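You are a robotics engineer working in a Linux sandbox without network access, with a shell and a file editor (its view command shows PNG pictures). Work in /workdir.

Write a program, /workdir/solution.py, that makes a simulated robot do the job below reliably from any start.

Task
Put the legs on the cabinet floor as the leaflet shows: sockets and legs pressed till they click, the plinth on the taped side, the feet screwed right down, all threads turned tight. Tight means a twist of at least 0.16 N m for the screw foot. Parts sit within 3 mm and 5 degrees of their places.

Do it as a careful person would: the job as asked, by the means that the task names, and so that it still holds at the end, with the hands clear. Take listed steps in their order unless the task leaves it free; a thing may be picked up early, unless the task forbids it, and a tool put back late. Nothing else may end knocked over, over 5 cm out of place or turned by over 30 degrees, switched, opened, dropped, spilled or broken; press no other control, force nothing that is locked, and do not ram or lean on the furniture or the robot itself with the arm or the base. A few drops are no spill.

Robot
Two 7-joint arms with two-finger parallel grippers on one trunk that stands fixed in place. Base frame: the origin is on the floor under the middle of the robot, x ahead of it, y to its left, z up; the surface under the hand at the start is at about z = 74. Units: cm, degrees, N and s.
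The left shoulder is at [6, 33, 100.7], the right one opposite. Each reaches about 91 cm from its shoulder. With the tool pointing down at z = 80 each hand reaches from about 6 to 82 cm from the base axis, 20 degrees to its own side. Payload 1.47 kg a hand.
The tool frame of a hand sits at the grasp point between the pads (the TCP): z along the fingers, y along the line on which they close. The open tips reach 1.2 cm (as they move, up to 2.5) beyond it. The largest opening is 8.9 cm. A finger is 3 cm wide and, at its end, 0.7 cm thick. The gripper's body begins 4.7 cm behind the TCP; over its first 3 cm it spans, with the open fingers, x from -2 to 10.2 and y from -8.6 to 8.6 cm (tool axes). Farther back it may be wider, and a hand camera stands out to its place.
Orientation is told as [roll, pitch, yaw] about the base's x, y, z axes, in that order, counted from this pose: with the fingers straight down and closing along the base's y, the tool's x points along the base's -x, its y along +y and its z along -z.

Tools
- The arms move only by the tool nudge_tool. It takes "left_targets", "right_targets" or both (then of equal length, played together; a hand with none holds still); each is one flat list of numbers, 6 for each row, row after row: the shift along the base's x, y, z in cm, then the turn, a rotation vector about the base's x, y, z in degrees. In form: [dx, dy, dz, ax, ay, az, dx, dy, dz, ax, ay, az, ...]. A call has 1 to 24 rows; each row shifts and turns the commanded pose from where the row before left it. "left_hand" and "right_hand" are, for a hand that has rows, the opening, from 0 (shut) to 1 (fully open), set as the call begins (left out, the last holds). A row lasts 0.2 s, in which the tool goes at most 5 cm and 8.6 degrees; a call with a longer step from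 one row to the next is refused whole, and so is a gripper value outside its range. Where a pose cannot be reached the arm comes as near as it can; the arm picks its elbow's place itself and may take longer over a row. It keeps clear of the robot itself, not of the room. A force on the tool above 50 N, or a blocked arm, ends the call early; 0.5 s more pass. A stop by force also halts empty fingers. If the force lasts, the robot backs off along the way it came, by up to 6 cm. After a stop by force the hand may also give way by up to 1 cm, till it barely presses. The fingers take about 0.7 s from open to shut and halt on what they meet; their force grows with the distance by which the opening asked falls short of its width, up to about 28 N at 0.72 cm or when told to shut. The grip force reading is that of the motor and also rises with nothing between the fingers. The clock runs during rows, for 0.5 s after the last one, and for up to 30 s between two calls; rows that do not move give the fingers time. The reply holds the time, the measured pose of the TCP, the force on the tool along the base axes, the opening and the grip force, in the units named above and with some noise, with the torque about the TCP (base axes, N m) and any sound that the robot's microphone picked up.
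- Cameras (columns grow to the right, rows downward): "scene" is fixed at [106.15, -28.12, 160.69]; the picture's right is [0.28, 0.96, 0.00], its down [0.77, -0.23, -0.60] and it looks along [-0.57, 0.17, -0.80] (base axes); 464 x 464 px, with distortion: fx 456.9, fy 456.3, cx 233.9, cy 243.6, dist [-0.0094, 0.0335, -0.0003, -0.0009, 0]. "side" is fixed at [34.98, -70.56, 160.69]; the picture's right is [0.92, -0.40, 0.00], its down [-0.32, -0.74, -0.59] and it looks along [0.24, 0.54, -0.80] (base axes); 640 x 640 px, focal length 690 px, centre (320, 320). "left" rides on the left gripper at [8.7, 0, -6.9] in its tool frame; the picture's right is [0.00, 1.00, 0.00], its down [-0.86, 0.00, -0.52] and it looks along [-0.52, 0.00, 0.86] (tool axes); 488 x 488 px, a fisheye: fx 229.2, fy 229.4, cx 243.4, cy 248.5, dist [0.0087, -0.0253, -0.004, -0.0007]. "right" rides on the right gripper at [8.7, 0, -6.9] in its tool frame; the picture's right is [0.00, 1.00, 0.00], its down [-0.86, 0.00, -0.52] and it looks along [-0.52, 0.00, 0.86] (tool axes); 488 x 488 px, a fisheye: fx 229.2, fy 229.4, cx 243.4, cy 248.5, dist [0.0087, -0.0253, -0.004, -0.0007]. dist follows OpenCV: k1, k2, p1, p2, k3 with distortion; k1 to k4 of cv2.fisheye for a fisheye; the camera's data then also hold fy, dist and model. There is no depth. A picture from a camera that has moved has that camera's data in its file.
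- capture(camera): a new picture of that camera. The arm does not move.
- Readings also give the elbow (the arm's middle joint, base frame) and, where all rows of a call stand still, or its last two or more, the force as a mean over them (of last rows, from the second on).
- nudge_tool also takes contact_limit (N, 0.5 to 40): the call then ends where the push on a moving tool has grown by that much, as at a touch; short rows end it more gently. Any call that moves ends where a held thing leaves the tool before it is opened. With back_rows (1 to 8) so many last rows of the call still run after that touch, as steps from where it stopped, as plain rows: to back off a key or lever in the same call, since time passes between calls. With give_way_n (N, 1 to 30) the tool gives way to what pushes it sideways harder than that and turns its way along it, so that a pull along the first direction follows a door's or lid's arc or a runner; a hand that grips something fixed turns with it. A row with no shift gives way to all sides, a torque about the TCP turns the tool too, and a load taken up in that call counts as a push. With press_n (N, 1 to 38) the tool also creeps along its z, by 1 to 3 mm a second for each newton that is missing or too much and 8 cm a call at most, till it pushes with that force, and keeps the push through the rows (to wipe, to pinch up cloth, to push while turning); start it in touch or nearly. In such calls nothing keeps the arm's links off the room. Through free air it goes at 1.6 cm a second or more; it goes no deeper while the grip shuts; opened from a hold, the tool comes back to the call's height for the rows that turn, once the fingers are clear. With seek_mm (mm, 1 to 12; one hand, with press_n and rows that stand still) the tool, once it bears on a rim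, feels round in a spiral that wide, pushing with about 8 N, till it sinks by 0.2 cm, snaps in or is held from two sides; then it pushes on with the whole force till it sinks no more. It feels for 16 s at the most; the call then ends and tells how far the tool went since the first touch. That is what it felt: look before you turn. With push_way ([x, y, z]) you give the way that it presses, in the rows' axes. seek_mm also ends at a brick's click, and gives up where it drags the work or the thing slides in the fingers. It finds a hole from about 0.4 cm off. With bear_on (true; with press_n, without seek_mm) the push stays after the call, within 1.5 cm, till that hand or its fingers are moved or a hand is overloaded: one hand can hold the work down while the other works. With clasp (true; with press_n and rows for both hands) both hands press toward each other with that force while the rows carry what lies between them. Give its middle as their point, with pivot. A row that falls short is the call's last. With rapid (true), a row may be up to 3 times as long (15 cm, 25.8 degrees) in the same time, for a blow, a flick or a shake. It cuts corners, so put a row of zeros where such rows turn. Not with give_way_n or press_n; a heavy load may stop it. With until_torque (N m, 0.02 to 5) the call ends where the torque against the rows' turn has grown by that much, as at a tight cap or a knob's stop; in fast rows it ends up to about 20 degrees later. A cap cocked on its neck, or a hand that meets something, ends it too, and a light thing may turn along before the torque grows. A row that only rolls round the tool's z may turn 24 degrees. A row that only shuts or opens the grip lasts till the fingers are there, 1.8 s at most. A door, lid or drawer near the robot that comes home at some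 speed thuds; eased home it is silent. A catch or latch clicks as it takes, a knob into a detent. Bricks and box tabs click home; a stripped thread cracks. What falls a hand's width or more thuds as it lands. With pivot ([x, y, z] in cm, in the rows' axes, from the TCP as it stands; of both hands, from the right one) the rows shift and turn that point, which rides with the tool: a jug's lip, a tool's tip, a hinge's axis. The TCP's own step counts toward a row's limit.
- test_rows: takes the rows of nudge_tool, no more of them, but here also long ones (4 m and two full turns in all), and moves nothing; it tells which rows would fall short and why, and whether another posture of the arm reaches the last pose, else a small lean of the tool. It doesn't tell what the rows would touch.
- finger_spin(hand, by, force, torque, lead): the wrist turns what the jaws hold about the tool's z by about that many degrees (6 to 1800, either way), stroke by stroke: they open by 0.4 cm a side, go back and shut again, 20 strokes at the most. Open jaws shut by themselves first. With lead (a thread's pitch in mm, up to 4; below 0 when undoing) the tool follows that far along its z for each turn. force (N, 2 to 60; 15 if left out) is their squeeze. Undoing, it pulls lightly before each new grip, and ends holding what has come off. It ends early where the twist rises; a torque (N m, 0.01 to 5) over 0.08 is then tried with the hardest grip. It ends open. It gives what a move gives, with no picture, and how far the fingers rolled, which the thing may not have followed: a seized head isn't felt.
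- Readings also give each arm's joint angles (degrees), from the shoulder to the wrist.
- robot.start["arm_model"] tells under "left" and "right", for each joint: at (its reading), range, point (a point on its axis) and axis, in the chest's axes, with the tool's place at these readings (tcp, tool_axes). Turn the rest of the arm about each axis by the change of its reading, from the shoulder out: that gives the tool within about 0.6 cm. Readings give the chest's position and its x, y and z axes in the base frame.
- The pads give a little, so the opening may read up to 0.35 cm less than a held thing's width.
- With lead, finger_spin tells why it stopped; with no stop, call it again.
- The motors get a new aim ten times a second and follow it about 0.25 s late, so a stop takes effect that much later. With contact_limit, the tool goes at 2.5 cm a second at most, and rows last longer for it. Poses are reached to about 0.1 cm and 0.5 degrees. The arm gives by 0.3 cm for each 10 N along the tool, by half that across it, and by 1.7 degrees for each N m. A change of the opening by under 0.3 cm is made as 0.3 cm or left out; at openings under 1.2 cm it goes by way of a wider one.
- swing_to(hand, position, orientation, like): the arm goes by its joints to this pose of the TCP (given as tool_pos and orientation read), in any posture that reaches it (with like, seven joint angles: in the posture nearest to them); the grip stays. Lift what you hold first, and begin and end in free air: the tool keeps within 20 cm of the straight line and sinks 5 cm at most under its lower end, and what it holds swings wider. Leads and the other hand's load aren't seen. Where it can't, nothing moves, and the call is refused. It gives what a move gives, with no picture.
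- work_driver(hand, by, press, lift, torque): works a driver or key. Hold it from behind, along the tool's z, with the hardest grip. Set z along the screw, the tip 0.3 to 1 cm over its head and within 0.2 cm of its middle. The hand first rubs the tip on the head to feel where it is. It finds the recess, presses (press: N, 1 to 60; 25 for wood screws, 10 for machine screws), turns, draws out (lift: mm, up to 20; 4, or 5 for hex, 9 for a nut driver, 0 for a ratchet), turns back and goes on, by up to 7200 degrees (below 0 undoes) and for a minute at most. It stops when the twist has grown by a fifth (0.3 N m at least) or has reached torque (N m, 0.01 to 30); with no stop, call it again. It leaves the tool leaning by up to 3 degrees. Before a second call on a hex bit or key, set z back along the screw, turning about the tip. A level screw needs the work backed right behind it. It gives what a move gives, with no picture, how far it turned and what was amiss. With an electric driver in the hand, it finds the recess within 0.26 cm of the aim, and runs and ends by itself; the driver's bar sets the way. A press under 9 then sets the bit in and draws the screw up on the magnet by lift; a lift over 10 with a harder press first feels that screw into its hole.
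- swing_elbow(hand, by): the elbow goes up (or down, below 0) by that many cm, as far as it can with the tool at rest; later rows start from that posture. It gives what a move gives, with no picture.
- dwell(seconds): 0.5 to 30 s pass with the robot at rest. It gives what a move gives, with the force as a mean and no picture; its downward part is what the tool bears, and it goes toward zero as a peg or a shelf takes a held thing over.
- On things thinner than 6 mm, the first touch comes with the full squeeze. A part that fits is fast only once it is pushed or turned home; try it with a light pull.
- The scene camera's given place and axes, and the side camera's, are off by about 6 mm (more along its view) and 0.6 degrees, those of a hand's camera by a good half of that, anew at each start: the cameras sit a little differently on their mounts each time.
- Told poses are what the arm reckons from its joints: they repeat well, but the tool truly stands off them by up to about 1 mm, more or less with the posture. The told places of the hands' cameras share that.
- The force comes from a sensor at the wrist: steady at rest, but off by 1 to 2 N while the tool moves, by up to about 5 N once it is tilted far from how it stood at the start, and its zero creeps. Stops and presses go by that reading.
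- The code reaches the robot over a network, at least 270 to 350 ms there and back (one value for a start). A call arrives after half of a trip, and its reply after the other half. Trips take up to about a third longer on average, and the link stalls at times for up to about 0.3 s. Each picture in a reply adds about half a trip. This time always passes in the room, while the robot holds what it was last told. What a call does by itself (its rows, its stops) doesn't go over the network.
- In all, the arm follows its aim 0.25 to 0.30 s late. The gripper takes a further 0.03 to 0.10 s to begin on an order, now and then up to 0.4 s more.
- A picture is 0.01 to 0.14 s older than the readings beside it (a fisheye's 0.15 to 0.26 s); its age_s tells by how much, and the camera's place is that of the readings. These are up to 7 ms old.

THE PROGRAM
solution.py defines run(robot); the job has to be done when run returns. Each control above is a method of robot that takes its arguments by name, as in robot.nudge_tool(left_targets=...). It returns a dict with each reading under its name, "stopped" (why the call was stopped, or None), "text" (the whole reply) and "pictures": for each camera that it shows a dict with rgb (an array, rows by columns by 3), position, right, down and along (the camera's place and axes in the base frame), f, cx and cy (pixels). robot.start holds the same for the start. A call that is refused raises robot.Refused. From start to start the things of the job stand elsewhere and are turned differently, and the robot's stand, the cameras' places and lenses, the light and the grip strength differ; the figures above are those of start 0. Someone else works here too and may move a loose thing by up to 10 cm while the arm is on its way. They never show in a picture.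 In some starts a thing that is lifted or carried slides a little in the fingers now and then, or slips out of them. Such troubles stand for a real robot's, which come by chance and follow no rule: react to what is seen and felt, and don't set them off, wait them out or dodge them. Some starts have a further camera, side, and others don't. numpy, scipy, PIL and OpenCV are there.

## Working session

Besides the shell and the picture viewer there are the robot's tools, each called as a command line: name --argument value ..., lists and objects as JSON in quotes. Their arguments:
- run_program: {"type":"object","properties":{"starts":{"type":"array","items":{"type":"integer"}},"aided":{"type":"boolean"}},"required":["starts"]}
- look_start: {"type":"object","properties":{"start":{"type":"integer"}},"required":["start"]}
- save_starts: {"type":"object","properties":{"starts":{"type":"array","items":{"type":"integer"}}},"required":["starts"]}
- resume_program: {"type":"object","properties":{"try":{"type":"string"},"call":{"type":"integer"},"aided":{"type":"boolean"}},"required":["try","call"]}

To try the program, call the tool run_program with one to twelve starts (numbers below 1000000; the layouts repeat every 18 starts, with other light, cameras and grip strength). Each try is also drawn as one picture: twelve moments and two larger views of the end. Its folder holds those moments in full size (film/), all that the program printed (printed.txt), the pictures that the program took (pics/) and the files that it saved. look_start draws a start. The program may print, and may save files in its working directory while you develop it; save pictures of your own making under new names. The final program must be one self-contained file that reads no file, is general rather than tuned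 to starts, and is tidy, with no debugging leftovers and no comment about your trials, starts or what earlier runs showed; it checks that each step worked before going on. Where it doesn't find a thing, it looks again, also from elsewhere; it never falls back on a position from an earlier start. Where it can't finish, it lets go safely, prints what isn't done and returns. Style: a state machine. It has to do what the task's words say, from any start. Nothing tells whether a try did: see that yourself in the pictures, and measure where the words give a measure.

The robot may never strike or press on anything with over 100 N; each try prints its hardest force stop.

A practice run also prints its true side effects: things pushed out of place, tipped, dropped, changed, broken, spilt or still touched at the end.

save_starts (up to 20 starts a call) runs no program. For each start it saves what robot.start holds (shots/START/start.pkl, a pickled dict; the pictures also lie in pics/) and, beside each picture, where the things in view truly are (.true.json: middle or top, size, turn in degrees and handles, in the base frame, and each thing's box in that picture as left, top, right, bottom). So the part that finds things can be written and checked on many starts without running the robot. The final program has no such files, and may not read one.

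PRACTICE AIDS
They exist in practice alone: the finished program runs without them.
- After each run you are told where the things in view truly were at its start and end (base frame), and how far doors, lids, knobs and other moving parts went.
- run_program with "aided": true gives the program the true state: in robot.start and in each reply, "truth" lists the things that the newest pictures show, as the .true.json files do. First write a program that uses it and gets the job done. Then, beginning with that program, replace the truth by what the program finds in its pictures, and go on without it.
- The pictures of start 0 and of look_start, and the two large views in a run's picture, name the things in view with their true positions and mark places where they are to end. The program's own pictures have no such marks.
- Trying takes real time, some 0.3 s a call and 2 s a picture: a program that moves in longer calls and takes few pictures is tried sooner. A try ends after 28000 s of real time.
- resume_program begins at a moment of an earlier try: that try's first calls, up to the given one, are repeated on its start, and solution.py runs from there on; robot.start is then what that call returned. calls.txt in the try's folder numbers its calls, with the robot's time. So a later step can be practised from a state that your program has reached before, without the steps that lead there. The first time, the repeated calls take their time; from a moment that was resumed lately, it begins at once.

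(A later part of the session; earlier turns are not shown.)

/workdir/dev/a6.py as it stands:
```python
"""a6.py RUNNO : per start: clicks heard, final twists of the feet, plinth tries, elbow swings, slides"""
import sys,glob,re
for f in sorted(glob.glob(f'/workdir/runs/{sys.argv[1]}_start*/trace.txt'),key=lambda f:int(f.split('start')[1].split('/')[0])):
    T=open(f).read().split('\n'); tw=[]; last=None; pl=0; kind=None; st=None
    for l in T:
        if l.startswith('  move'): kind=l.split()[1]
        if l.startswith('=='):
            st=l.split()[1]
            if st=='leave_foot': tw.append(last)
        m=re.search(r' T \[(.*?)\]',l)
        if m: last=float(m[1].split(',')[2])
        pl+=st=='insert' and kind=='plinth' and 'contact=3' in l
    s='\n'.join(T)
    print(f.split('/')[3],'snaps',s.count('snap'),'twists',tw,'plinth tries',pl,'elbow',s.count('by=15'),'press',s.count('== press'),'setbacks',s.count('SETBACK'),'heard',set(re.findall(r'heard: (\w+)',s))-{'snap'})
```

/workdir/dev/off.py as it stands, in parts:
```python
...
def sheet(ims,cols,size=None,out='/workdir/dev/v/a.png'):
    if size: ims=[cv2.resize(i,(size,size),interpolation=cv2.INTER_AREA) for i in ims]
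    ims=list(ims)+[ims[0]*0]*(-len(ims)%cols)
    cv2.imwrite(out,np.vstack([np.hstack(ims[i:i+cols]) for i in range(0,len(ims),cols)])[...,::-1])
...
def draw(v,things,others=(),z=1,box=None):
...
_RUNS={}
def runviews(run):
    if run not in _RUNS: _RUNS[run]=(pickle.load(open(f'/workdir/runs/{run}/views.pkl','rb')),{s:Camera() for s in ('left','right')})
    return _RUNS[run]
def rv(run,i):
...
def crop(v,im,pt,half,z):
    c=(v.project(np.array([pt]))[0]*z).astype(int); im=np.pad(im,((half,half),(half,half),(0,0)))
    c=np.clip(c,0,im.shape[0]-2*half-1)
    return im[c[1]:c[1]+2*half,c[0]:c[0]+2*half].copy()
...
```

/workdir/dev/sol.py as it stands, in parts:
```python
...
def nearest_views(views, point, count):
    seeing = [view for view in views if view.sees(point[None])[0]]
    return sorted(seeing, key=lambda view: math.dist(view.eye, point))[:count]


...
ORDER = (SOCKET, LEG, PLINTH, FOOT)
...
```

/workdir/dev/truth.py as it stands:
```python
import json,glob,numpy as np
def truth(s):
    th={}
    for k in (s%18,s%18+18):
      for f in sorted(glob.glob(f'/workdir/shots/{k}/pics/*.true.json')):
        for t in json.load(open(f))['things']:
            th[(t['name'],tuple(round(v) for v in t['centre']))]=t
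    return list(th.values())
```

run_program --starts '[0,1,2,3,5,6,8,9,12,13,14,16]' --aided true

```text
start 0: the program ran to its end; ended at 1818 s after 905 calls; force stops 0; side effects: none; picture: runs/017_start0/film.png
truly, at the start (base frame, cm): cabinet floor panel middle [55.1, -15.5, 74.9], turned 86.0 degrees; plinth board middle [56.5, -46.1, 79.8], turned 0.0 degrees; leg socket middle [45.4, 19.3, 77.2], turned -90.0 degrees; cabinet leg middle [45.4, 8.5, 79.3], turned -90.0 degrees; screw foot middle [45.4, -36.3, 76.3], turned -90.0 degrees; leg socket middle [52.8, 19.3, 77.2], turned -90.0 degrees; cabinet leg middle [52.8, 8.5, 79.3], turned -90.0 degrees; screw foot middle [52.8, -36.3, 76.3], turned -90.0 degrees; leg socket middle [60.2, 19.3, 77.2], turned -90.0 degrees; cabinet leg middle [60.2, 8.5, 79.3], turned -90.0 degrees; screw foot middle [60.2, -36.3, 76.3], turned -90.0 degrees; leg socket middle [67.6, 19.3, 77.2], turned -90.0 degrees; cabinet leg middle [75.1, 14.7, 75.4], turned -6.0 degrees; screw foot middle [67.6, -36.3, 76.3], turned -90.0 degrees; leg board middle [56.5, 14.5, 75.2], turned -90.0 degrees; foot board middle [56.5, -42.5, 76.1], turned -90.0 degrees
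truly, at the end (base frame, cm): cabinet floor panel middle [54.3, -16.1, 74.9], turned 84.0 degrees; plinth board middle [63.5, -17.0, 79.2], turned 85.0 degrees; leg socket middle [60.9, -26.2, 76.7], turned -96.0 degrees; cabinet leg middle [60.9, -26.2, 80.1], turned -125.0 degrees; screw foot middle [45.0, -24.6, 85.1], turned -75.0 degrees; leg socket middle [44.9, -24.6, 76.7], turned -96.0 degrees; cabinet leg middle [62.8, -7.4, 80.1], turned -71.0 degrees; screw foot middle [60.9, -26.2, 85.1], turned -89.0 degrees; leg socket middle [46.8, -5.8, 76.7], turned -96.0 degrees; cabinet leg middle [46.8, -5.8, 80.1], turned -116.0 degrees; screw foot middle [46.8, -5.8, 83.9], turned -131.0 degrees; leg socket middle [62.8, -7.4, 76.7], turned -96.0 degrees; cabinet leg middle [45.0, -24.6, 80.1], turned -15.0 degrees; screw foot middle [62.8, -7.4, 85.1], turned -33.0 degrees; foot board middle [56.5, -42.5, 76.1], turned -90.0 degrees; leg board middle [56.5, 14.5, 75.2], turned -90.0 degrees
86 Setback: let go on purpose: socket
166 Setback: a socket had to be turned over
430 Setback: let go on purpose: leg
594 Setback: let go on purpose: foot
788 Setback: let go on purpose: foot
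The job is done.

start 1: the program ran to its end; ended at 2191 s after 1060 calls; force stops 0; side effects: none; picture: runs/017_start1/film.png
truly, at the start (base frame, cm): cabinet floor panel middle [64.4, -1.8, 74.9], turned -93.0 degrees; plinth board middle [68.9, -35.4, 79.8], turned -1.0 degrees; leg socket middle [56.9, 32.4, 77.2], turned -95.0 degrees; cabinet leg middle [56.0, 21.6, 79.3], turned -95.0 degrees; screw foot middle [58.0, -25.4, 76.3], turned -91.0 degrees; leg socket middle [64.3, 31.8, 77.2], turned -95.0 degrees; cabinet leg middle [63.4, 21.0, 79.3], turned -95.0 degrees; screw foot middle [65.4, -25.6, 76.3], turned -91.0 degrees; leg socket middle [71.6, 31.1, 77.2], turned -95.0 degrees; cabinet leg middle [70.7, 20.4, 79.3], turned -95.0 degrees; screw foot middle [72.8, -25.7, 76.3], turned -91.0 degrees; leg socket middle [79.0, 30.5, 77.2], turned -95.0 degrees; cabinet leg middle [85.0, 22.0, 75.4], turned 5.0 degrees; screw foot middle [80.2, -25.9, 76.3], turned -91.0 degrees; foot board middle [68.9, -31.9, 76.1], turned -91.0 degrees
truly, at the end (base frame, cm): cabinet floor panel middle [62.6, -3.4, 74.9], turned -96.0 degrees; plinth board middle [53.5, -2.4, 79.2], turned -97.0 degrees; leg socket middle [54.1, -12.1, 76.7], turned -96.0 degrees; cabinet leg middle [56.2, 6.8, 80.1], turned -91.0 degrees; screw foot middle [70.0, -13.7, 85.1], turned -87.0 degrees; leg socket middle [56.2, 6.8, 76.7], turned -96.0 degrees; cabinet leg middle [72.0, 5.1, 80.1], turned -111.0 degrees; screw foot middle [54.1, -12.1, 85.1], turned 110.0 degrees; leg socket middle [72.1, 5.1, 76.7], turned -96.0 degrees; cabinet leg middle [70.0, -13.8, 80.1], turned -6.0 degrees; screw foot middle [56.2, 6.9, 85.1], turned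 -68.0 degrees; leg socket middle [70.0, -13.8, 76.7], turned -96.0 degrees; cabinet leg middle [54.1, -12.1, 80.1], turned 45.0 degrees; screw foot middle [72.0, 5.1, 83.9], turned -32.0 degrees; foot board middle [68.9, -31.9, 76.1], turned -91.0 degrees; leg board middle [67.5, 26.7, 75.2], turned -95.0 degrees
156 Setback: let go on purpose: socket
254 Setback: the left arm stopped: stopped in row 5 (left hand): the held thing left the tool; the commanded pose is now the measured one
448 Setback: let go on purpose: leg
551 Setback: let go on purpose: plinth
660 Setback: let go on purpose: foot
842 Setback: let go on purpose: foot
924 Setback: a foot had to be turned over
The job is done.

start 2: the program ran to its end; ended at 2507 s after 1262 calls; force stops 0; side effects: none; picture: runs/017_start2/film.png
truly, at the start (base frame, cm): cabinet floor panel middle [62.5, -19.0, 74.9], turned -90.0 degrees; plinth board middle [62.6, -51.5, 79.8], turned 11.0 degrees; leg socket middle [50.4, 14.3, 77.2], turned -90.0 degrees; cabinet leg middle [50.4, 3.5, 79.3], turned -90.0 degrees; screw foot middle [49.9, -43.9, 76.3], turned -79.0 degrees; leg socket middle [57.8, 14.3, 77.2], turned -90.0 degrees; cabinet leg middle [57.8, 3.5, 79.3], turned -90.0 degrees; screw foot middle [57.2, -42.6, 76.3], turned -79.0 degrees; leg socket middle [65.2, 14.3, 77.2], turned -90.0 degrees; cabinet leg middle [65.2, 3.5, 79.3], turned -90.0 degrees; screw foot middle [64.4, -41.2, 76.3], turned -79.0 degrees; leg socket middle [72.6, 14.3, 77.2], turned -90.0 degrees; cabinet leg middle [80.7, -1.2, 75.4], turned -15.0 degrees; screw foot middle [71.7, -39.9, 76.3], turned -79.0 degrees; leg board middle [61.5, 9.5, 75.2], turned -90.0 degrees; foot board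 middle [61.9, -48.0, 76.1], turned -79.0 degrees
truly, at the end (base frame, cm): cabinet floor panel middle [62.6, -19.8, 74.9], turned -93.0 degrees; plinth board middle [53.5, -19.3, 79.2], turned -94.0 degrees; leg socket middle [54.6, -28.8, 76.7], turned -93.0 degrees; cabinet leg middle [70.6, -29.8, 80.1], turned -119.0 degrees; screw foot middle [70.6, -29.8, 85.1], turned -66.0 degrees; leg socket middle [71.7, -10.8, 76.7], turned -93.0 degrees; cabinet leg middle [55.7, -10.0, 80.1], turned -103.0 degrees; screw foot middle [55.7, -10.0, 85.1], turned -65.0 degrees; leg socket middle [70.6, -29.8, 76.7], turned 87.0 degrees; cabinet leg middle [71.7, -10.8, 80.1], turned -104.0 degrees; screw foot middle [54.6, -28.9, 83.9], turned -123.0 degrees; leg socket middle [55.7, -10.0, 76.7], turned -93.0 degrees; cabinet leg middle [54.6, -28.9, 80.1], turned -113.0 degrees; screw foot middle [71.7, -10.8, 85.1], turned -31.0 degrees; foot board middle [63.0, -48.2, 76.1], turned -77.0 degrees
86 Setback: let go on purpose: socket
161 Setback: the left arm stopped: stopped in row 24 (left hand): the held thing left the tool; the commanded pose is now the measured one
238 Setback: a socket had to be turned over
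458 Setback: let go on purpose: leg
613 Setback: let go on purpose: plinth
710 Setback: the fingers could not take the foot
787 Setback: let go on purpose: foot
869 Setback: a foot had to be turned over
1026 Setback: let go on purpose: foot
1108 Setback: a foot had to be turned over
The job is done.

start 3: the program ran to its end; ended at 1257 s after 664 calls; force stops 0; side effects: none; picture: runs/017_start3/film.png
truly, at the start (base frame, cm): cabinet floor panel middle [62.0, -13.0, 74.9], turned -88.0 degrees; plinth board middle [63.8, -45.8, 79.8], turned 6.0 degrees; leg socket middle [50.4, 19.3, 77.2], turned -90.0 degrees; cabinet leg middle [50.4, 8.5, 79.3], turned -90.0 degrees; screw foot middle [51.7, -37.3, 76.3], turned -84.0 degrees; leg socket middle [57.8, 19.3, 77.2], turned -90.0 degrees; cabinet leg middle [57.8, 8.5, 79.3], turned -90.0 degrees; screw foot middle [59.0, -36.5, 76.3], turned -84.0 degrees; leg socket middle [65.2, 19.3, 77.2], turned -90.0 degrees; cabinet leg middle [65.2, 8.5, 79.3], turned -90.0 degrees; screw foot middle [66.4, -35.7, 76.3], turned -84.0 degrees; leg socket middle [72.6, 19.3, 77.2], turned -90.0 degrees; cabinet leg middle [79.7, 12.1, 75.4], turned 12.0 degrees; screw foot middle [73.8, -34.9, 76.3], turned -84.0 degrees; leg board middle [61.5, 14.5, 75.2], turned -90.0 degrees; foot board middle [63.4, -42.3, 76.1], turned -84.0 degrees
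truly, at the end (base frame, cm): cabinet floor panel middle [61.5, -12.4, 74.9], turned -89.0 degrees; plinth board middle [63.8, -45.8, 79.8], turned 6.0 degrees; leg socket middle [54.1, -22.0, 76.7], turned -89.0 degrees; cabinet leg middle [70.1, -21.8, 80.1], turned -118.0 degrees; screw foot middle [51.7, -37.3, 76.3], turned -84.0 degrees; leg socket middle [70.1, -21.8, 76.6], turned -89.0 degrees; cabinet leg middle [69.9, -2.9, 80.1], turned -109.0 degrees; screw foot middle [59.0, -36.5, 76.3], turned -84.0 degrees; leg socket middle [53.9, -3.1, 76.7], turned -89.0 degrees; cabinet leg middle [50.9, -7.3, 78.5], turned -4.0 degrees; screw foot middle [66.4, -35.7, 76.3], turned -84.0 degrees; leg socket middle [69.9, -2.9, 76.6], turned -89.0 degrees; cabinet leg middle [54.1, -22.0, 80.1], turned 87.0 degrees; screw foot middle [73.8, -34.9, 76.3], turned -84.0 degrees; foot board middle [63.4, -42.3, 76.1], turned -84.0 degrees
165 Setback: let go on purpose: socket
362 Setback: let go on purpose: leg
462 Setback: no leg can be taken
560 Setback: no leg can be taken
658 Setback: no leg can be taken
Not fitted home: 1 x leg, 1 x plinth, 4 x foot

start 5: the program ran to its end; ended at 2573 s after 1262 calls; force stops 1, the hardest at 55 N; side effects: none; picture: runs/017_start5/film.png
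truly, at the start (base frame, cm): cabinet floor panel middle [59.7, -13.5, 74.9], turned 6.0 degrees; plinth board middle [62.4, -46.0, 79.8], turned 4.0 degrees; leg socket middle [51.5, 18.9, 77.2], turned -90.0 degrees; cabinet leg middle [51.4, 8.1, 79.3], turned -90.0 degrees; screw foot middle [50.7, -37.0, 76.3], turned -86.0 degrees; leg socket middle [58.9, 18.9, 77.2], turned -90.0 degrees; cabinet leg middle [58.8, 8.1, 79.3], turned -90.0 degrees; screw foot middle [58.1, -36.5, 76.3], turned -86.0 degrees; leg socket middle [66.3, 18.9, 77.2], turned -90.0 degrees; cabinet leg middle [66.2, 8.1, 79.3], turned -90.0 degrees; screw foot middle [65.5, -36.0, 76.3], turned -86.0 degrees; leg socket middle [73.7, 18.9, 77.2], turned -90.0 degrees; cabinet leg middle [82.3, 14.7, 75.4], turned -18.0 degrees; screw foot middle [72.9, -35.6, 76.3], turned -86.0 degrees; leg board middle [62.6, 14.1, 75.2], turned -90.0 degrees; foot board middle [62.2, -42.5, 76.1], turned -86.0 degrees
truly, at the end (base frame, cm): cabinet floor panel middle [60.6, -13.3, 74.9], turned 5.0 degrees; plinth board middle [61.6, -22.4, 79.2], turned 6.0 degrees; leg socket middle [70.9, -19.9, 76.7], turned 5.0 degrees; cabinet leg middle [70.9, -19.9, 80.1], turned -114.0 degrees; screw foot middle [50.4, -5.7, 85.1], turned -30.0 degrees; leg socket middle [50.4, -5.7, 76.7], turned -175.0 degrees; cabinet leg middle [69.3, -3.9, 80.1], turned -138.0 degrees; screw foot middle [52.2, -21.6, 85.2], turned 47.0 degrees; leg socket middle [69.3, -3.9, 76.7], turned -175.0 degrees; cabinet leg middle [50.4, -5.7, 80.1], turned -115.0 degrees; screw foot middle [70.9, -19.9, 83.9], turned -85.0 degrees; leg socket middle [52.0, -21.7, 76.7], turned -175.0 degrees; cabinet leg middle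 [52.1, -21.6, 80.2], turned 42.0 degrees; screw foot middle [69.3, -3.9, 85.1], turned -18.0 degrees; foot board middle [62.2, -42.4, 76.1], turned -86.0 degrees
114 Setback: let go on purpose: socket
200 Setback: the socket missed its place
207 Setback: the socket missed its place
214 Setback: the socket missed its place
221 Setback: the socket does not go in
380 Setback: the left arm stopped: stopped in row 1 (left hand): the held thing left the tool; the commanded pose is now the measured one
454 Setback: the fingers could not take the leg
573 Setback: let go on purpose: leg
749 Setback: let go on purpose: foot
958 Setback: let go on purpose: foot
1039 Setback: a foot had to be turned over
1120 Setback: a foot had to be turned over
The job is done.

start 6: the program ran to its end; ended at 2137 s after 1045 calls; force stops 0; side effects: none; picture: runs/017_start6/film.png
truly, at the start (base frame, cm): cabinet floor panel middle [55.8, -13.1, 74.9], turned -90.0 degrees; plinth board middle [57.4, -45.2, 79.8], turned 5.0 degrees; leg socket middle [45.4, 19.3, 77.2], turned -90.0 degrees; cabinet leg middle [45.4, 8.5, 79.3], turned -90.0 degrees; screw foot middle [45.4, -36.5, 76.3], turned -85.0 degrees; leg socket middle [52.8, 19.3, 77.2], turned -90.0 degrees; cabinet leg middle [52.8, 8.5, 79.3], turned -90.0 degrees; screw foot middle [52.8, -35.9, 76.3], turned -85.0 degrees; leg socket middle [60.2, 19.3, 77.2], turned -90.0 degrees; cabinet leg middle [60.2, 8.5, 79.3], turned -90.0 degrees; screw foot middle [60.2, -35.2, 76.3], turned -85.0 degrees; leg socket middle [67.6, 19.3, 77.2], turned -90.0 degrees; cabinet leg middle [74.6, 12.2, 75.4], turned -6.0 degrees; screw foot middle [67.5, -34.5, 76.3], turned -85.0 degrees; leg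 board middle [56.5, 14.5, 75.2], turned -90.0 degrees; foot board middle [57.1, -41.7, 76.1], turned -85.0 degrees
truly, at the end (base frame, cm): cabinet floor panel middle [55.6, -12.8, 74.9], turned -98.0 degrees; plinth board middle [46.5, -11.6, 79.2], turned -98.0 degrees; leg socket middle [62.7, -23.3, 76.7], turned -98.0 degrees; cabinet leg middle [65.3, -4.5, 80.1], turned -107.0 degrees; screw foot middle [49.4, -2.4, 85.2], turned -1.0 degrees; leg socket middle [46.8, -21.1, 76.7], turned -98.0 degrees; cabinet leg middle [62.7, -23.3, 80.1], turned -73.0 degrees; screw foot middle [62.7, -23.3, 85.1], turned 136.0 degrees; leg socket middle [65.3, -4.5, 76.7], turned -98.0 degrees; cabinet leg middle [49.4, -2.4, 80.2], turned -108.0 degrees; screw foot middle [46.8, -21.1, 85.1], turned -72.0 degrees; leg socket middle [49.4, -2.4, 76.7], turned -98.0 degrees; cabinet leg middle [46.8, -21.1, 80.1], turned 27.0 degrees; screw foot middle [65.3, -4.5, 83.9], turned -63.0 degrees; foot board middle [57.1, -41.7, 76.1], turned -85.0 degrees; leg board middle [56.5, 14.5, 75.2], turned -90.0 degrees
87 Setback: let go on purpose: socket
169 Setback: a socket had to be turned over
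428 Setback: let go on purpose: leg
650 Setback: let go on purpose: foot
732 Setback: a foot had to be turned over
845 Setback: let go on purpose: foot
926 Setback: a foot had to be turned over
The job is done.

start 8: the program ran to its end; ended at 3624 s after 1679 calls; force stops 0; side effects: none; picture: runs/017_start8/film.png
truly, at the start (base frame, cm): cabinet floor panel middle [49.3, -19.4, 74.9], turned -85.0 degrees; plinth board middle [52.0, -51.8, 79.8], turned 4.0 degrees; leg socket middle [41.5, 15.4, 77.2], turned -88.0 degrees; cabinet leg middle [41.9, 4.6, 79.3], turned -88.0 degrees; screw foot middle [40.3, -42.7, 76.3], turned -86.0 degrees; leg socket middle [48.9, 15.6, 77.2], turned -88.0 degrees; cabinet leg middle [49.3, 4.8, 79.3], turned -88.0 degrees; screw foot middle [47.7, -42.2, 76.3], turned -86.0 degrees; leg socket middle [56.3, 15.9, 77.2], turned -88.0 degrees; cabinet leg middle [56.7, 5.1, 79.3], turned -88.0 degrees; screw foot middle [55.1, -41.8, 76.3], turned -86.0 degrees; leg socket middle [63.7, 16.2, 77.2], turned -88.0 degrees; cabinet leg middle [73.3, 14.9, 75.4], turned 17.0 degrees; screw foot middle [62.5, -41.3, 76.3], turned -86.0 degrees; leg board middle [52.8, 11.0, 75.2], turned -88.0 degrees; foot board middle [51.8, -48.2, 76.1], turned -86.0 degrees
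truly, at the end (base frame, cm): cabinet floor panel middle [49.7, -19.7, 74.9], turned -87.0 degrees; plinth board middle [52.0, -51.8, 79.8], turned 4.0 degrees; leg socket middle [42.8, -29.5, 76.7], turned -87.0 degrees; cabinet leg middle [41.9, 4.6, 79.3], turned -88.0 degrees; screw foot middle [40.3, -42.7, 76.3], turned -86.0 degrees; leg socket middle [52.7, 6.1, 78.8], turned -41.0 degrees; cabinet leg middle [49.2, 4.8, 79.3], turned -89.0 degrees; screw foot middle [47.7, -42.2, 76.3], turned -86.0 degrees; leg socket middle [41.7, -10.6, 76.6], turned -87.0 degrees; cabinet leg middle [56.7, 5.1, 79.3], turned -76.0 degrees; screw foot middle [55.1, -41.8, 76.3], turned -86.0 degrees; leg socket middle [63.7, 16.2, 77.2], turned -88.0 degrees; cabinet leg middle [73.3, 14.9, 75.4], turned 17.0 degrees; screw foot middle [62.5, -41.3, 76.3], turned -86.0 degrees; foot board middle [51.8, -48.2, 76.1], turned -86.0 degrees
137 Setback: let go on purpose: socket
248 Setback: the fingers met something over the socket
357 Setback: the fingers met something over the socket
466 Setback: the fingers met something over the socket
576 Setback: the fingers met something over the socket
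685 Setback: the fingers met something over the socket
793 Setback: the fingers met something over the socket
902 Setback: the fingers met something over the socket
1010 Setback: the fingers met something over the socket
1119 Setback: the fingers met something over the socket
1230 Setback: the fingers met something over the socket
1340 Setback: the fingers met something over the socket
1453 Setback: the fingers met something over the socket
1565 Setback: the fingers met something over the socket
1674 Setback: the fingers met something over the socket
Not fitted home: 2 x socket, 4 x leg, 1 x plinth, 4 x foot

start 9: the program ran to its end; ended at 1639 s after 809 calls; force stops 0; side effects: none; picture: runs/017_start9/film.png
truly, at the start (base frame, cm): cabinet floor panel middle [64.9, -9.3, 74.9], turned -174.0 degrees; plinth board middle [64.5, -41.2, 79.8], turned 2.0 degrees; leg socket middle [56.7, 25.0, 77.2], turned -93.0 degrees; cabinet leg middle [56.2, 14.2, 79.3], turned -93.0 degrees; screw foot middle [53.0, -31.9, 76.3], turned -88.0 degrees; leg socket middle [64.1, 24.6, 77.2], turned -93.0 degrees; cabinet leg middle [63.6, 13.8, 79.3], turned -93.0 degrees; screw foot middle [60.4, -31.6, 76.3], turned -88.0 degrees; leg socket middle [71.5, 24.2, 77.2], turned -93.0 degrees; cabinet leg middle [71.0, 13.4, 79.3], turned -93.0 degrees; screw foot middle [67.8, -31.3, 76.3], turned -88.0 degrees; leg socket middle [78.9, 23.8, 77.2], turned -93.0 degrees; cabinet leg middle [86.0, 17.5, 75.4], turned 2.0 degrees; screw foot middle [80.9, -30.0, 75.6], turned -158.0 degrees; leg board middle [67.6, 19.6, 75.2], turned -93.0 degrees; foot board middle [64.3, -37.7, 76.1], turned -88.0 degrees
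truly, at the end (base frame, cm): cabinet floor panel middle [65.0, -9.7, 74.9], turned -174.0 degrees; plinth board middle [58.9, -20.1, 78.2], turned 95.0 degrees; leg socket middle [75.4, -17.2, 76.7], turned -174.0 degrees; cabinet leg middle [75.4, -17.2, 80.1], turned -117.0 degrees; screw foot middle [53.0, -31.9, 76.3], turned -88.0 degrees; leg socket middle [73.8, -1.3, 76.6], turned 6.0 degrees; cabinet leg middle [54.9, -3.2, 80.1], turned -108.0 degrees; screw foot middle [60.3, -31.7, 76.4], turned -88.0 degrees; leg socket middle [54.9, -3.2, 76.7], turned -174.0 degrees; cabinet leg middle [56.5, -19.1, 80.1], turned -117.0 degrees; screw foot middle [67.7, -31.3, 76.3], turned -81.0 degrees; leg socket middle [56.5, -19.1, 76.6], turned -174.0 degrees; cabinet leg middle [73.8, -1.3, 80.1], turned -37.0 degrees; screw foot middle [80.9, -30.0, 75.6], turned -158.0 degrees; foot board middle [64.3, -37.7, 76.1], turned -88.0 degrees
86 Setback: let go on purpose: socket
162 Setback: the right arm stopped: stopped in row 2 (right hand): the held thing left the tool; the commanded pose is now the measured one
246 Setback: the socket missed its place
253 Setback: the socket missed its place
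260 Setback: the socket missed its place
267 Setback: the socket does not go in
448 Setback: let go on purpose: leg
625 Setback: let go on purpose: plinth
686 Setback: no plinth can be taken
745 Setback: no plinth can be taken
804 Setback: no plinth can be taken
Not fitted home: 1 x plinth, 4 x foot

start 12: the program ran to its end; ended at 1915 s after 976 calls; force stops 0; side effects: none; picture: runs/017_start12/film.png
truly, at the start (base frame, cm): cabinet floor panel middle [59.6, -13.3, 74.9], turned -92.0 degrees; plinth board middle [55.5, -45.9, 79.8], turned -3.0 degrees; leg socket middle [45.4, 19.3, 77.2], turned -90.0 degrees; cabinet leg middle [45.4, 8.5, 79.3], turned -90.0 degrees; screw foot middle [44.9, -35.6, 76.3], turned -93.0 degrees; leg socket middle [52.8, 19.3, 77.2], turned -90.0 degrees; cabinet leg middle [52.8, 8.5, 79.3], turned -90.0 degrees; screw foot middle [52.3, -36.0, 76.3], turned -93.0 degrees; leg socket middle [60.2, 19.3, 77.2], turned -90.0 degrees; cabinet leg middle [60.2, 8.5, 79.3], turned -90.0 degrees; screw foot middle [59.7, -36.3, 76.3], turned -93.0 degrees; leg socket middle [67.6, 19.3, 77.2], turned -90.0 degrees; cabinet leg middle [75.4, 12.7, 75.4], turned 126.0 degrees; screw foot middle [67.1, -36.7, 76.3], turned -93.0 degrees; leg board middle [56.5, 14.5, 75.2], turned -90.0 degrees; foot board middle [55.7, -42.3, 76.1], turned -93.0 degrees
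truly, at the end (base frame, cm): cabinet floor panel middle [58.6, -13.6, 74.9], turned -94.0 degrees; plinth board middle [49.6, -12.9, 79.2], turned -95.0 degrees; leg socket middle [50.4, -22.4, 76.7], turned -94.0 degrees; cabinet leg middle [66.3, -23.6, 80.1], turned -134.0 degrees; screw foot middle [66.3, -23.6, 85.1], turned -73.0 degrees; leg socket middle [67.8, -4.7, 76.6], turned -94.0 degrees; cabinet leg middle [67.8, -4.7, 80.1], turned -100.0 degrees; screw foot middle [50.4, -22.4, 85.1], turned -77.0 degrees; leg socket middle [51.8, -3.6, 76.7], turned -94.0 degrees; cabinet leg middle [51.9, -3.6, 80.1], turned -104.0 degrees; screw foot middle [51.9, -3.5, 85.1], turned -57.0 degrees; leg socket middle [66.3, -23.6, 76.7], turned 86.0 degrees; cabinet leg middle [50.4, -22.4, 80.1], turned -14.0 degrees; screw foot middle [67.8, -4.7, 83.9], turned -99.0 degrees; foot board middle [55.7, -42.3, 76.1], turned -93.0 degrees; leg board middle [56.5, 14.5, 75.2], turned -90.0 degrees
88 Setback: let go on purpose: socket
171 Setback: the socket missed its place
178 Setback: the socket missed its place
185 Setback: the socket missed its place
192 Setback: the socket does not go in
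410 Setback: let go on purpose: leg
564 Setback: let go on purpose: plinth
667 Setback: let go on purpose: foot
822 Setback: let go on purpose: foot
The job is done.

start 13: the program ran to its end; ended at 1832 s after 935 calls; force stops 0; side effects: none; picture: runs/017_start13/film.png
truly, at the start (base frame, cm): cabinet floor panel middle [55.8, -2.2, 74.9], turned -1.0 degrees; plinth board middle [57.8, -34.8, 79.8], turned -3.0 degrees; leg socket middle [45.9, 29.4, 77.2], turned -90.0 degrees; cabinet leg middle [46.0, 18.6, 79.3], turned -90.0 degrees; screw foot middle [47.2, -24.4, 76.3], turned -93.0 degrees; leg socket middle [53.3, 29.5, 77.2], turned -90.0 degrees; cabinet leg middle [53.4, 18.7, 79.3], turned -90.0 degrees; screw foot middle [54.6, -24.8, 76.3], turned -93.0 degrees; leg socket middle [60.7, 29.5, 77.2], turned -90.0 degrees; cabinet leg middle [60.8, 18.7, 79.3], turned -90.0 degrees; screw foot middle [62.0, -25.2, 76.3], turned -93.0 degrees; leg socket middle [68.1, 29.5, 77.2], turned -90.0 degrees; cabinet leg middle [74.9, 17.4, 75.4], turned -14.0 degrees; screw foot middle [69.4, -25.6, 76.3], turned -93.0 degrees; foot board middle [58.0, -31.2, 76.1], turned -93.0 degrees; leg board middle [57.1, 24.7, 75.2], turned -90.0 degrees
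truly, at the end (base frame, cm): cabinet floor panel middle [55.3, -2.8, 74.9], turned 1.0 degrees; plinth board middle [55.6, -11.9, 79.2], turned 1.0 degrees; leg socket middle [46.0, -10.5, 76.7], turned -179.0 degrees; cabinet leg middle [64.9, -10.1, 80.1], turned -108.0 degrees; screw foot middle [64.7, 5.8, 83.9], turned -72.0 degrees; leg socket middle [45.7, 5.5, 76.6], turned -179.0 degrees; cabinet leg middle [45.7, 5.5, 80.1], turned -109.0 degrees; screw foot middle [46.0, -10.5, 85.1], turned -173.0 degrees; leg socket middle [65.0, -10.2, 76.7], turned -179.0 degrees; cabinet leg middle [64.7, 5.8, 80.1], turned -108.0 degrees; screw foot middle [64.9, -10.1, 85.2], turned -112.0 degrees; leg socket middle [64.7, 5.8, 76.7], turned -179.0 degrees; cabinet leg middle [46.0, -10.5, 80.1], turned 92.0 degrees; screw foot middle [45.7, 5.5, 85.1], turned -82.0 degrees; foot board middle [58.0, -31.2, 76.1], turned -93.0 degrees; leg board middle [57.1, 24.7, 75.2], turned -90.0 degrees
88 Setback: let go on purpose: socket
247 Setback: the leg is not where it was
343 Setback: let go on purpose: leg
625 Setback: let go on purpose: foot
739 Setback: let go on purpose: foot
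819 Setback: a foot had to be turned over
The job is done.

start 14: the program ran to its end; ended at 2089 s after 1051 calls; force stops 0; side effects: none; picture: runs/017_start14/film.png
truly, at the start (base frame, cm): cabinet floor panel middle [68.6, -3.9, 74.9], turned -91.0 degrees; plinth board middle [67.0, -36.7, 79.8], turned 9.0 degrees; leg socket middle [55.4, 29.3, 77.2], turned -90.0 degrees; cabinet leg middle [55.4, 18.5, 79.3], turned -90.0 degrees; screw foot middle [54.6, -28.7, 76.3], turned -81.0 degrees; leg socket middle [62.8, 29.3, 77.2], turned -90.0 degrees; cabinet leg middle [62.8, 18.5, 79.3], turned -90.0 degrees; screw foot middle [61.9, -27.6, 76.3], turned -81.0 degrees; leg socket middle [70.2, 29.3, 77.2], turned -90.0 degrees; cabinet leg middle [70.2, 18.5, 79.3], turned -90.0 degrees; screw foot middle [69.2, -26.5, 76.3], turned -81.0 degrees; leg socket middle [77.6, 29.3, 77.2], turned -90.0 degrees; cabinet leg middle [89.1, 19.0, 75.4], turned 76.0 degrees; screw foot middle [76.5, -25.4, 76.3], turned -81.0 degrees; leg board middle [66.5, 24.5, 75.2], turned -90.0 degrees; foot board middle [66.5, -33.2, 76.1], turned -81.0 degrees
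truly, at the end (base frame, cm): cabinet floor panel middle [67.6, -4.8, 74.9], turned -94.0 degrees; plinth board middle [58.4, -4.1, 79.2], turned -94.0 degrees; leg socket middle [75.4, -14.9, 76.7], turned -94.0 degrees; cabinet leg middle [75.4, -14.9, 80.1], turned -40.0 degrees; screw foot middle [76.8, 4.0, 83.9], turned -62.0 degrees; leg socket middle [60.8, 5.1, 76.7], turned -94.0 degrees; cabinet leg middle [60.8, 5.1, 80.1], turned -104.0 degrees; screw foot middle [60.8, 5.1, 85.1], turned -83.0 degrees; leg socket middle [59.4, -13.7, 76.6], turned -94.0 degrees; cabinet leg middle [59.4, -13.7, 80.1], turned -123.0 degrees; screw foot middle [59.4, -13.7, 85.1], turned -76.0 degrees; leg socket middle [76.8, 4.0, 76.7], turned -94.0 degrees; cabinet leg middle [76.8, 4.0, 80.1], turned -125.0 degrees; screw foot middle [75.4, -14.9, 85.1], turned -95.0 degrees; foot board middle [66.5, -33.2, 76.1], turned -81.0 degrees; leg board middle [66.5, 24.5, 75.2], turned -90.0 degrees
85 Setback: let go on purpose: socket
158 Setback: the right arm stopped: stopped in row 5 (right hand): the held thing left the tool; the commanded pose is now the measured one
353 Setback: let go on purpose: leg
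524 Setback: let go on purpose: plinth
641 Setback: let go on purpose: foot
723 Setback: a foot had to be turned over
915 Setback: let go on purpose: foot
The job is done.

start 16: the program ran to its end; ended at 1936 s after 962 calls; force stops 0; side effects: lg foot0 on the floor; picture: runs/017_start16/film.png
truly, at the start (base frame, cm): cabinet floor panel middle [60.0, -18.6, 74.9], turned -88.0 degrees; plinth board middle [62.2, -52.4, 79.8], turned 6.0 degrees; leg socket middle [50.4, 14.3, 77.2], turned -90.0 degrees; cabinet leg middle [50.4, 3.5, 79.3], turned -90.0 degrees; screw foot middle [50.2, -43.8, 76.3], turned -84.0 degrees; leg socket middle [57.8, 14.3, 77.2], turned -90.0 degrees; cabinet leg middle [57.8, 3.5, 79.3], turned -90.0 degrees; screw foot middle [57.6, -43.1, 76.3], turned -84.0 degrees; leg socket middle [65.2, 14.3, 77.2], turned -90.0 degrees; cabinet leg middle [65.2, 3.5, 79.3], turned -90.0 degrees; screw foot middle [64.9, -42.4, 76.3], turned -84.0 degrees; leg socket middle [72.6, 14.3, 77.2], turned -90.0 degrees; cabinet leg middle [80.1, 5.7, 75.4], turned -5.0 degrees; screw foot middle [72.3, -41.6, 76.3], turned -84.0 degrees; leg board middle [61.5, 9.5, 75.2], turned -90.0 degrees
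truly, at the end (base frame, cm): cabinet floor panel middle [59.4, -18.2, 74.9], turned -90.0 degrees; plinth board middle [50.2, -18.1, 79.2], turned -90.0 degrees; leg socket middle [51.9, -27.6, 76.6], turned -90.0 degrees; cabinet leg middle [67.9, -8.7, 80.1], turned -105.0 degrees; screw foot middle [57.0, -4.1, 1.6], turned 14.0 degrees; leg socket middle [67.9, -27.6, 76.6], turned -90.0 degrees; cabinet leg middle [67.9, -27.6, 80.1], turned -112.0 degrees; screw foot middle [51.9, -8.7, 85.1], turned -47.0 degrees; leg socket middle [51.9, -8.7, 76.7], turned -90.0 degrees; cabinet leg middle [51.9, -8.7, 80.1], turned -100.0 degrees; screw foot middle [67.9, -27.6, 85.1], turned -65.0 degrees; leg socket middle [67.9, -8.7, 76.7], turned -90.0 degrees; cabinet leg middle [51.9, -27.6, 80.1], turned 67.0 degrees; screw foot middle [67.9, -8.7, 83.9], turned -55.0 degrees; foot board middle [61.9, -48.9, 76.1], turned -84.0 degrees
89 Setback: let go on purpose: socket
227 Setback: the left arm stopped: stopped in row 6 (left hand): the held thing left the tool; the commanded pose is now the measured one
371 Setback: let go on purpose: leg
642 Setback: let go on purpose: foot
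760 Setback: no foot can be taken
858 Setback: no foot can be taken
956 Setback: no foot can be taken
Not fitted home: 1 x foot
```

```bash
cd /workdir/dev
cp -r src keep/src_017; python a6.py 017 | cut -c1-150; for s in 3 8 9; do echo "--- $s"; grep -E '^(DROP|  TRUE|  move|  stock)' ../runs/017_start$s/trace.txt | tail -7 | cut -c1-220; done
```

```text
017_start0 snaps 8 twists [0.67] plinth tries 8 elbow 10 press 0 setbacks 5 heard {'thud'}
017_start1 snaps 8 twists [0.37] plinth tries 5 elbow 10 press 0 setbacks 7 heard {'thud'}
017_start2 snaps 8 twists [0.48] plinth tries 1 elbow 11 press 0 setbacks 10 heard {'thud'}
017_start3 snaps 7 twists [] plinth tries 0 elbow 11 press 0 setbacks 5 heard set()
017_start5 snaps 8 twists [0.44] plinth tries 1 elbow 12 press 0 setbacks 12 heard {'thud'}
017_start6 snaps 8 twists [0.5] plinth tries 1 elbow 14 press 0 setbacks 7 heard {'thud'}
017_start8 snaps 2 twists [] plinth tries 0 elbow 75 press 0 setbacks 15 heard set()
017_start9 snaps 8 twists [] plinth tries 0 elbow 3 press 0 setbacks 11 heard {'thud'}
017_start12 snaps 8 twists [0.43] plinth tries 2 elbow 6 press 0 setbacks 9 heard {'thud'}
017_start13 snaps 8 twists [0.54] plinth tries 1 elbow 8 press 0 setbacks 6 heard {'thud'}
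017_start14 snaps 8 twists [0.32] plinth tries 7 elbow 4 press 0 setbacks 7 heard {'thud'}
017_start16 snaps 8 twists [0.35] plinth tries 1 elbow 11 press 0 setbacks 7 heard {'thud'}
--- 3
DROP leg (56.22 -0.76 81.13 y-15.2 t0.2)
  stock 129.7s missing ['leg']
  TRUE leg [50.9, -7.3, 78.5] t114;
  stock 134.9s missing ['leg']
  TRUE leg [50.9, -7.3, 78.5] t114;
  stock 90.5s missing ['leg']
  TRUE leg [50.9, -7.3, 78.5] t114;
--- 8
  move socket left cost 22.2 site None (52.28 5.44 79.23 y-120.8 t110.0) [52.60 6.34 80.07 y-121 l41] [50.77 -22.32 79.24 y73 l46] 2.9s
  stock 208.7s missing ['leg']
  TRUE socket [42.8, -29.5, 76.7] t2; socket [52.8, 6.1, 78.8] t113; leg [73.3, 14.9, 75.4] t90;
  move socket left cost 28.1 site None (52.34 5.46 79.23 y-119.8 t110.0) [52.64 6.37 80.07 y-120 l41] [50.77 -22.31 79.24 y73 l46] 4.1s
  stock 184.2s missing ['leg']
  TRUE socket [42.8, -29.5, 76.7] t2; socket [52.8, 6.1, 78.8] t113; leg [73.3, 14.9, 75.4] t90;
  move socket left cost 28.8 site None (52.31 5.46 79.23 y-120.3 t110.0) [52.61 6.37 80.07 y60 l41] [52.98 9.12 79.85 y102 l46] 3.4s
--- 9
DROP plinth (64.11 -20.06 85.82 y97.5 t0.2)
  stock 23.2s missing []
  TRUE plinth [58.9, -20.1, 78.2] t28; foot [60.3, -31.7, 76.4] t3; foot [80.9, -30.0, 75.6] t50;
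  stock 16.8s missing []
  TRUE plinth [58.9, -20.1, 78.2] t28; foot [60.3, -31.7, 76.4] t3; foot [80.9, -30.0, 75.6] t50;
  stock 22.6s missing []
  TRUE plinth [58.9, -20.1, 78.2] t28; foot [60.3, -31.7, 76.4] t3; foot [80.9, -30.0, 75.6] t50;
```

```bash
cd /workdir/dev; cat > x19.py <<'E'
"""x19.py RUN:x,y,z ... close-ups of the last survey round a point, with what the program believed"""
from x6 import *
import off
ims=[]
for a in sys.argv[1:]:
    run,p=a.split(':'); p=np.array(eval(p)); L,_=runviews(run); r=[i for i,d in enumerate(L) if d['tag']=='survey'][-22:]
    V=[rv(run,i) for i in r]; th=V[-1].things
    for v in nearest_views(V,p,5): ims.append(crop(v,draw(v,[t for t in th if t.kind in ORDER],z=2),p,170,2))
    off._RUNS.clear()
sheet(ims,5)
E
python x19.py 017_start3:50.9,-7.3,78.5 017_start8:52.7,6.1,78.8 017_start9:58.9,-20.1,78.2
```

```text
(no output)
```

View /workdir/dev/v/a.png

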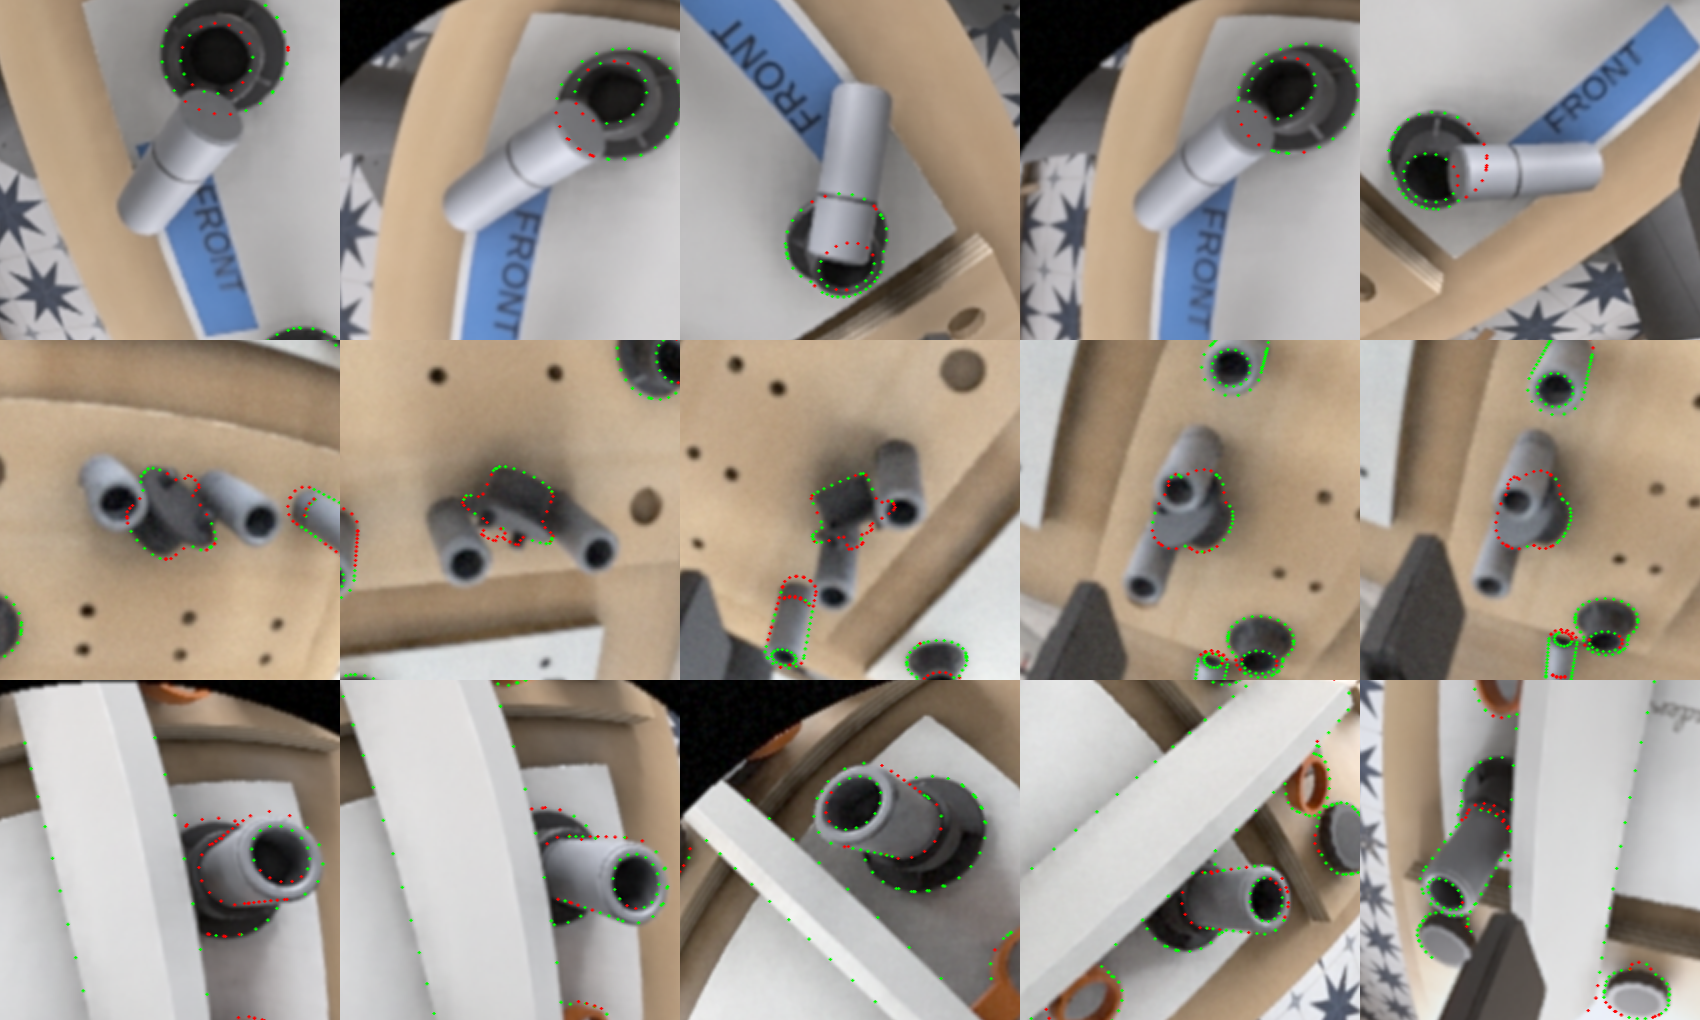

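```bash
cd /workdir; ls dev dev/src; wc -l dev/src/*
```

```text
dev:
a1.py
a2.py
a3.py
a4.py
a5.py
a6.py
a7.py
a8.py
base0.py
build.sh
cam0.py
e1.py
e2.py
e3.py
e4.py
e5.py
e_drop.py
e_elbow.py
e_inject.py
ed.py
fk.py
keep
lg.py
log.py
mkaim.py
mkdrop.py
mont.py
off.py
plan.py
rep.py
sol.py
src
sw.py
t1.py
t2.py
t3.py
t4.py
t5.py
t6.py
t7.py
tr.py
truth.py
truth.txt
v
x1.py
x10.py
x11.py
x12.py
x13.py
x14.py
x15.py
x16.py
x17.py
x18.py
x19.py
x2.py
x3.py
x4.py
x5.py
x6.py
x7.py
x8.py
x9.py

dev/src:
10_geometry.py
20_models.py
30_camera.py
40_finding.py
50_arms.py
60_planning.py
70_bench.py
80_job.py
   184 dev/src/10_geometry.py
   163 dev/src/20_models.py
   288 dev/src/30_camera.py
   325 dev/src/40_finding.py
   248 dev/src/50_arms.py
   260 dev/src/60_planning.py
   194 dev/src/70_bench.py
   495 dev/src/80_job.py
  2157 total
```

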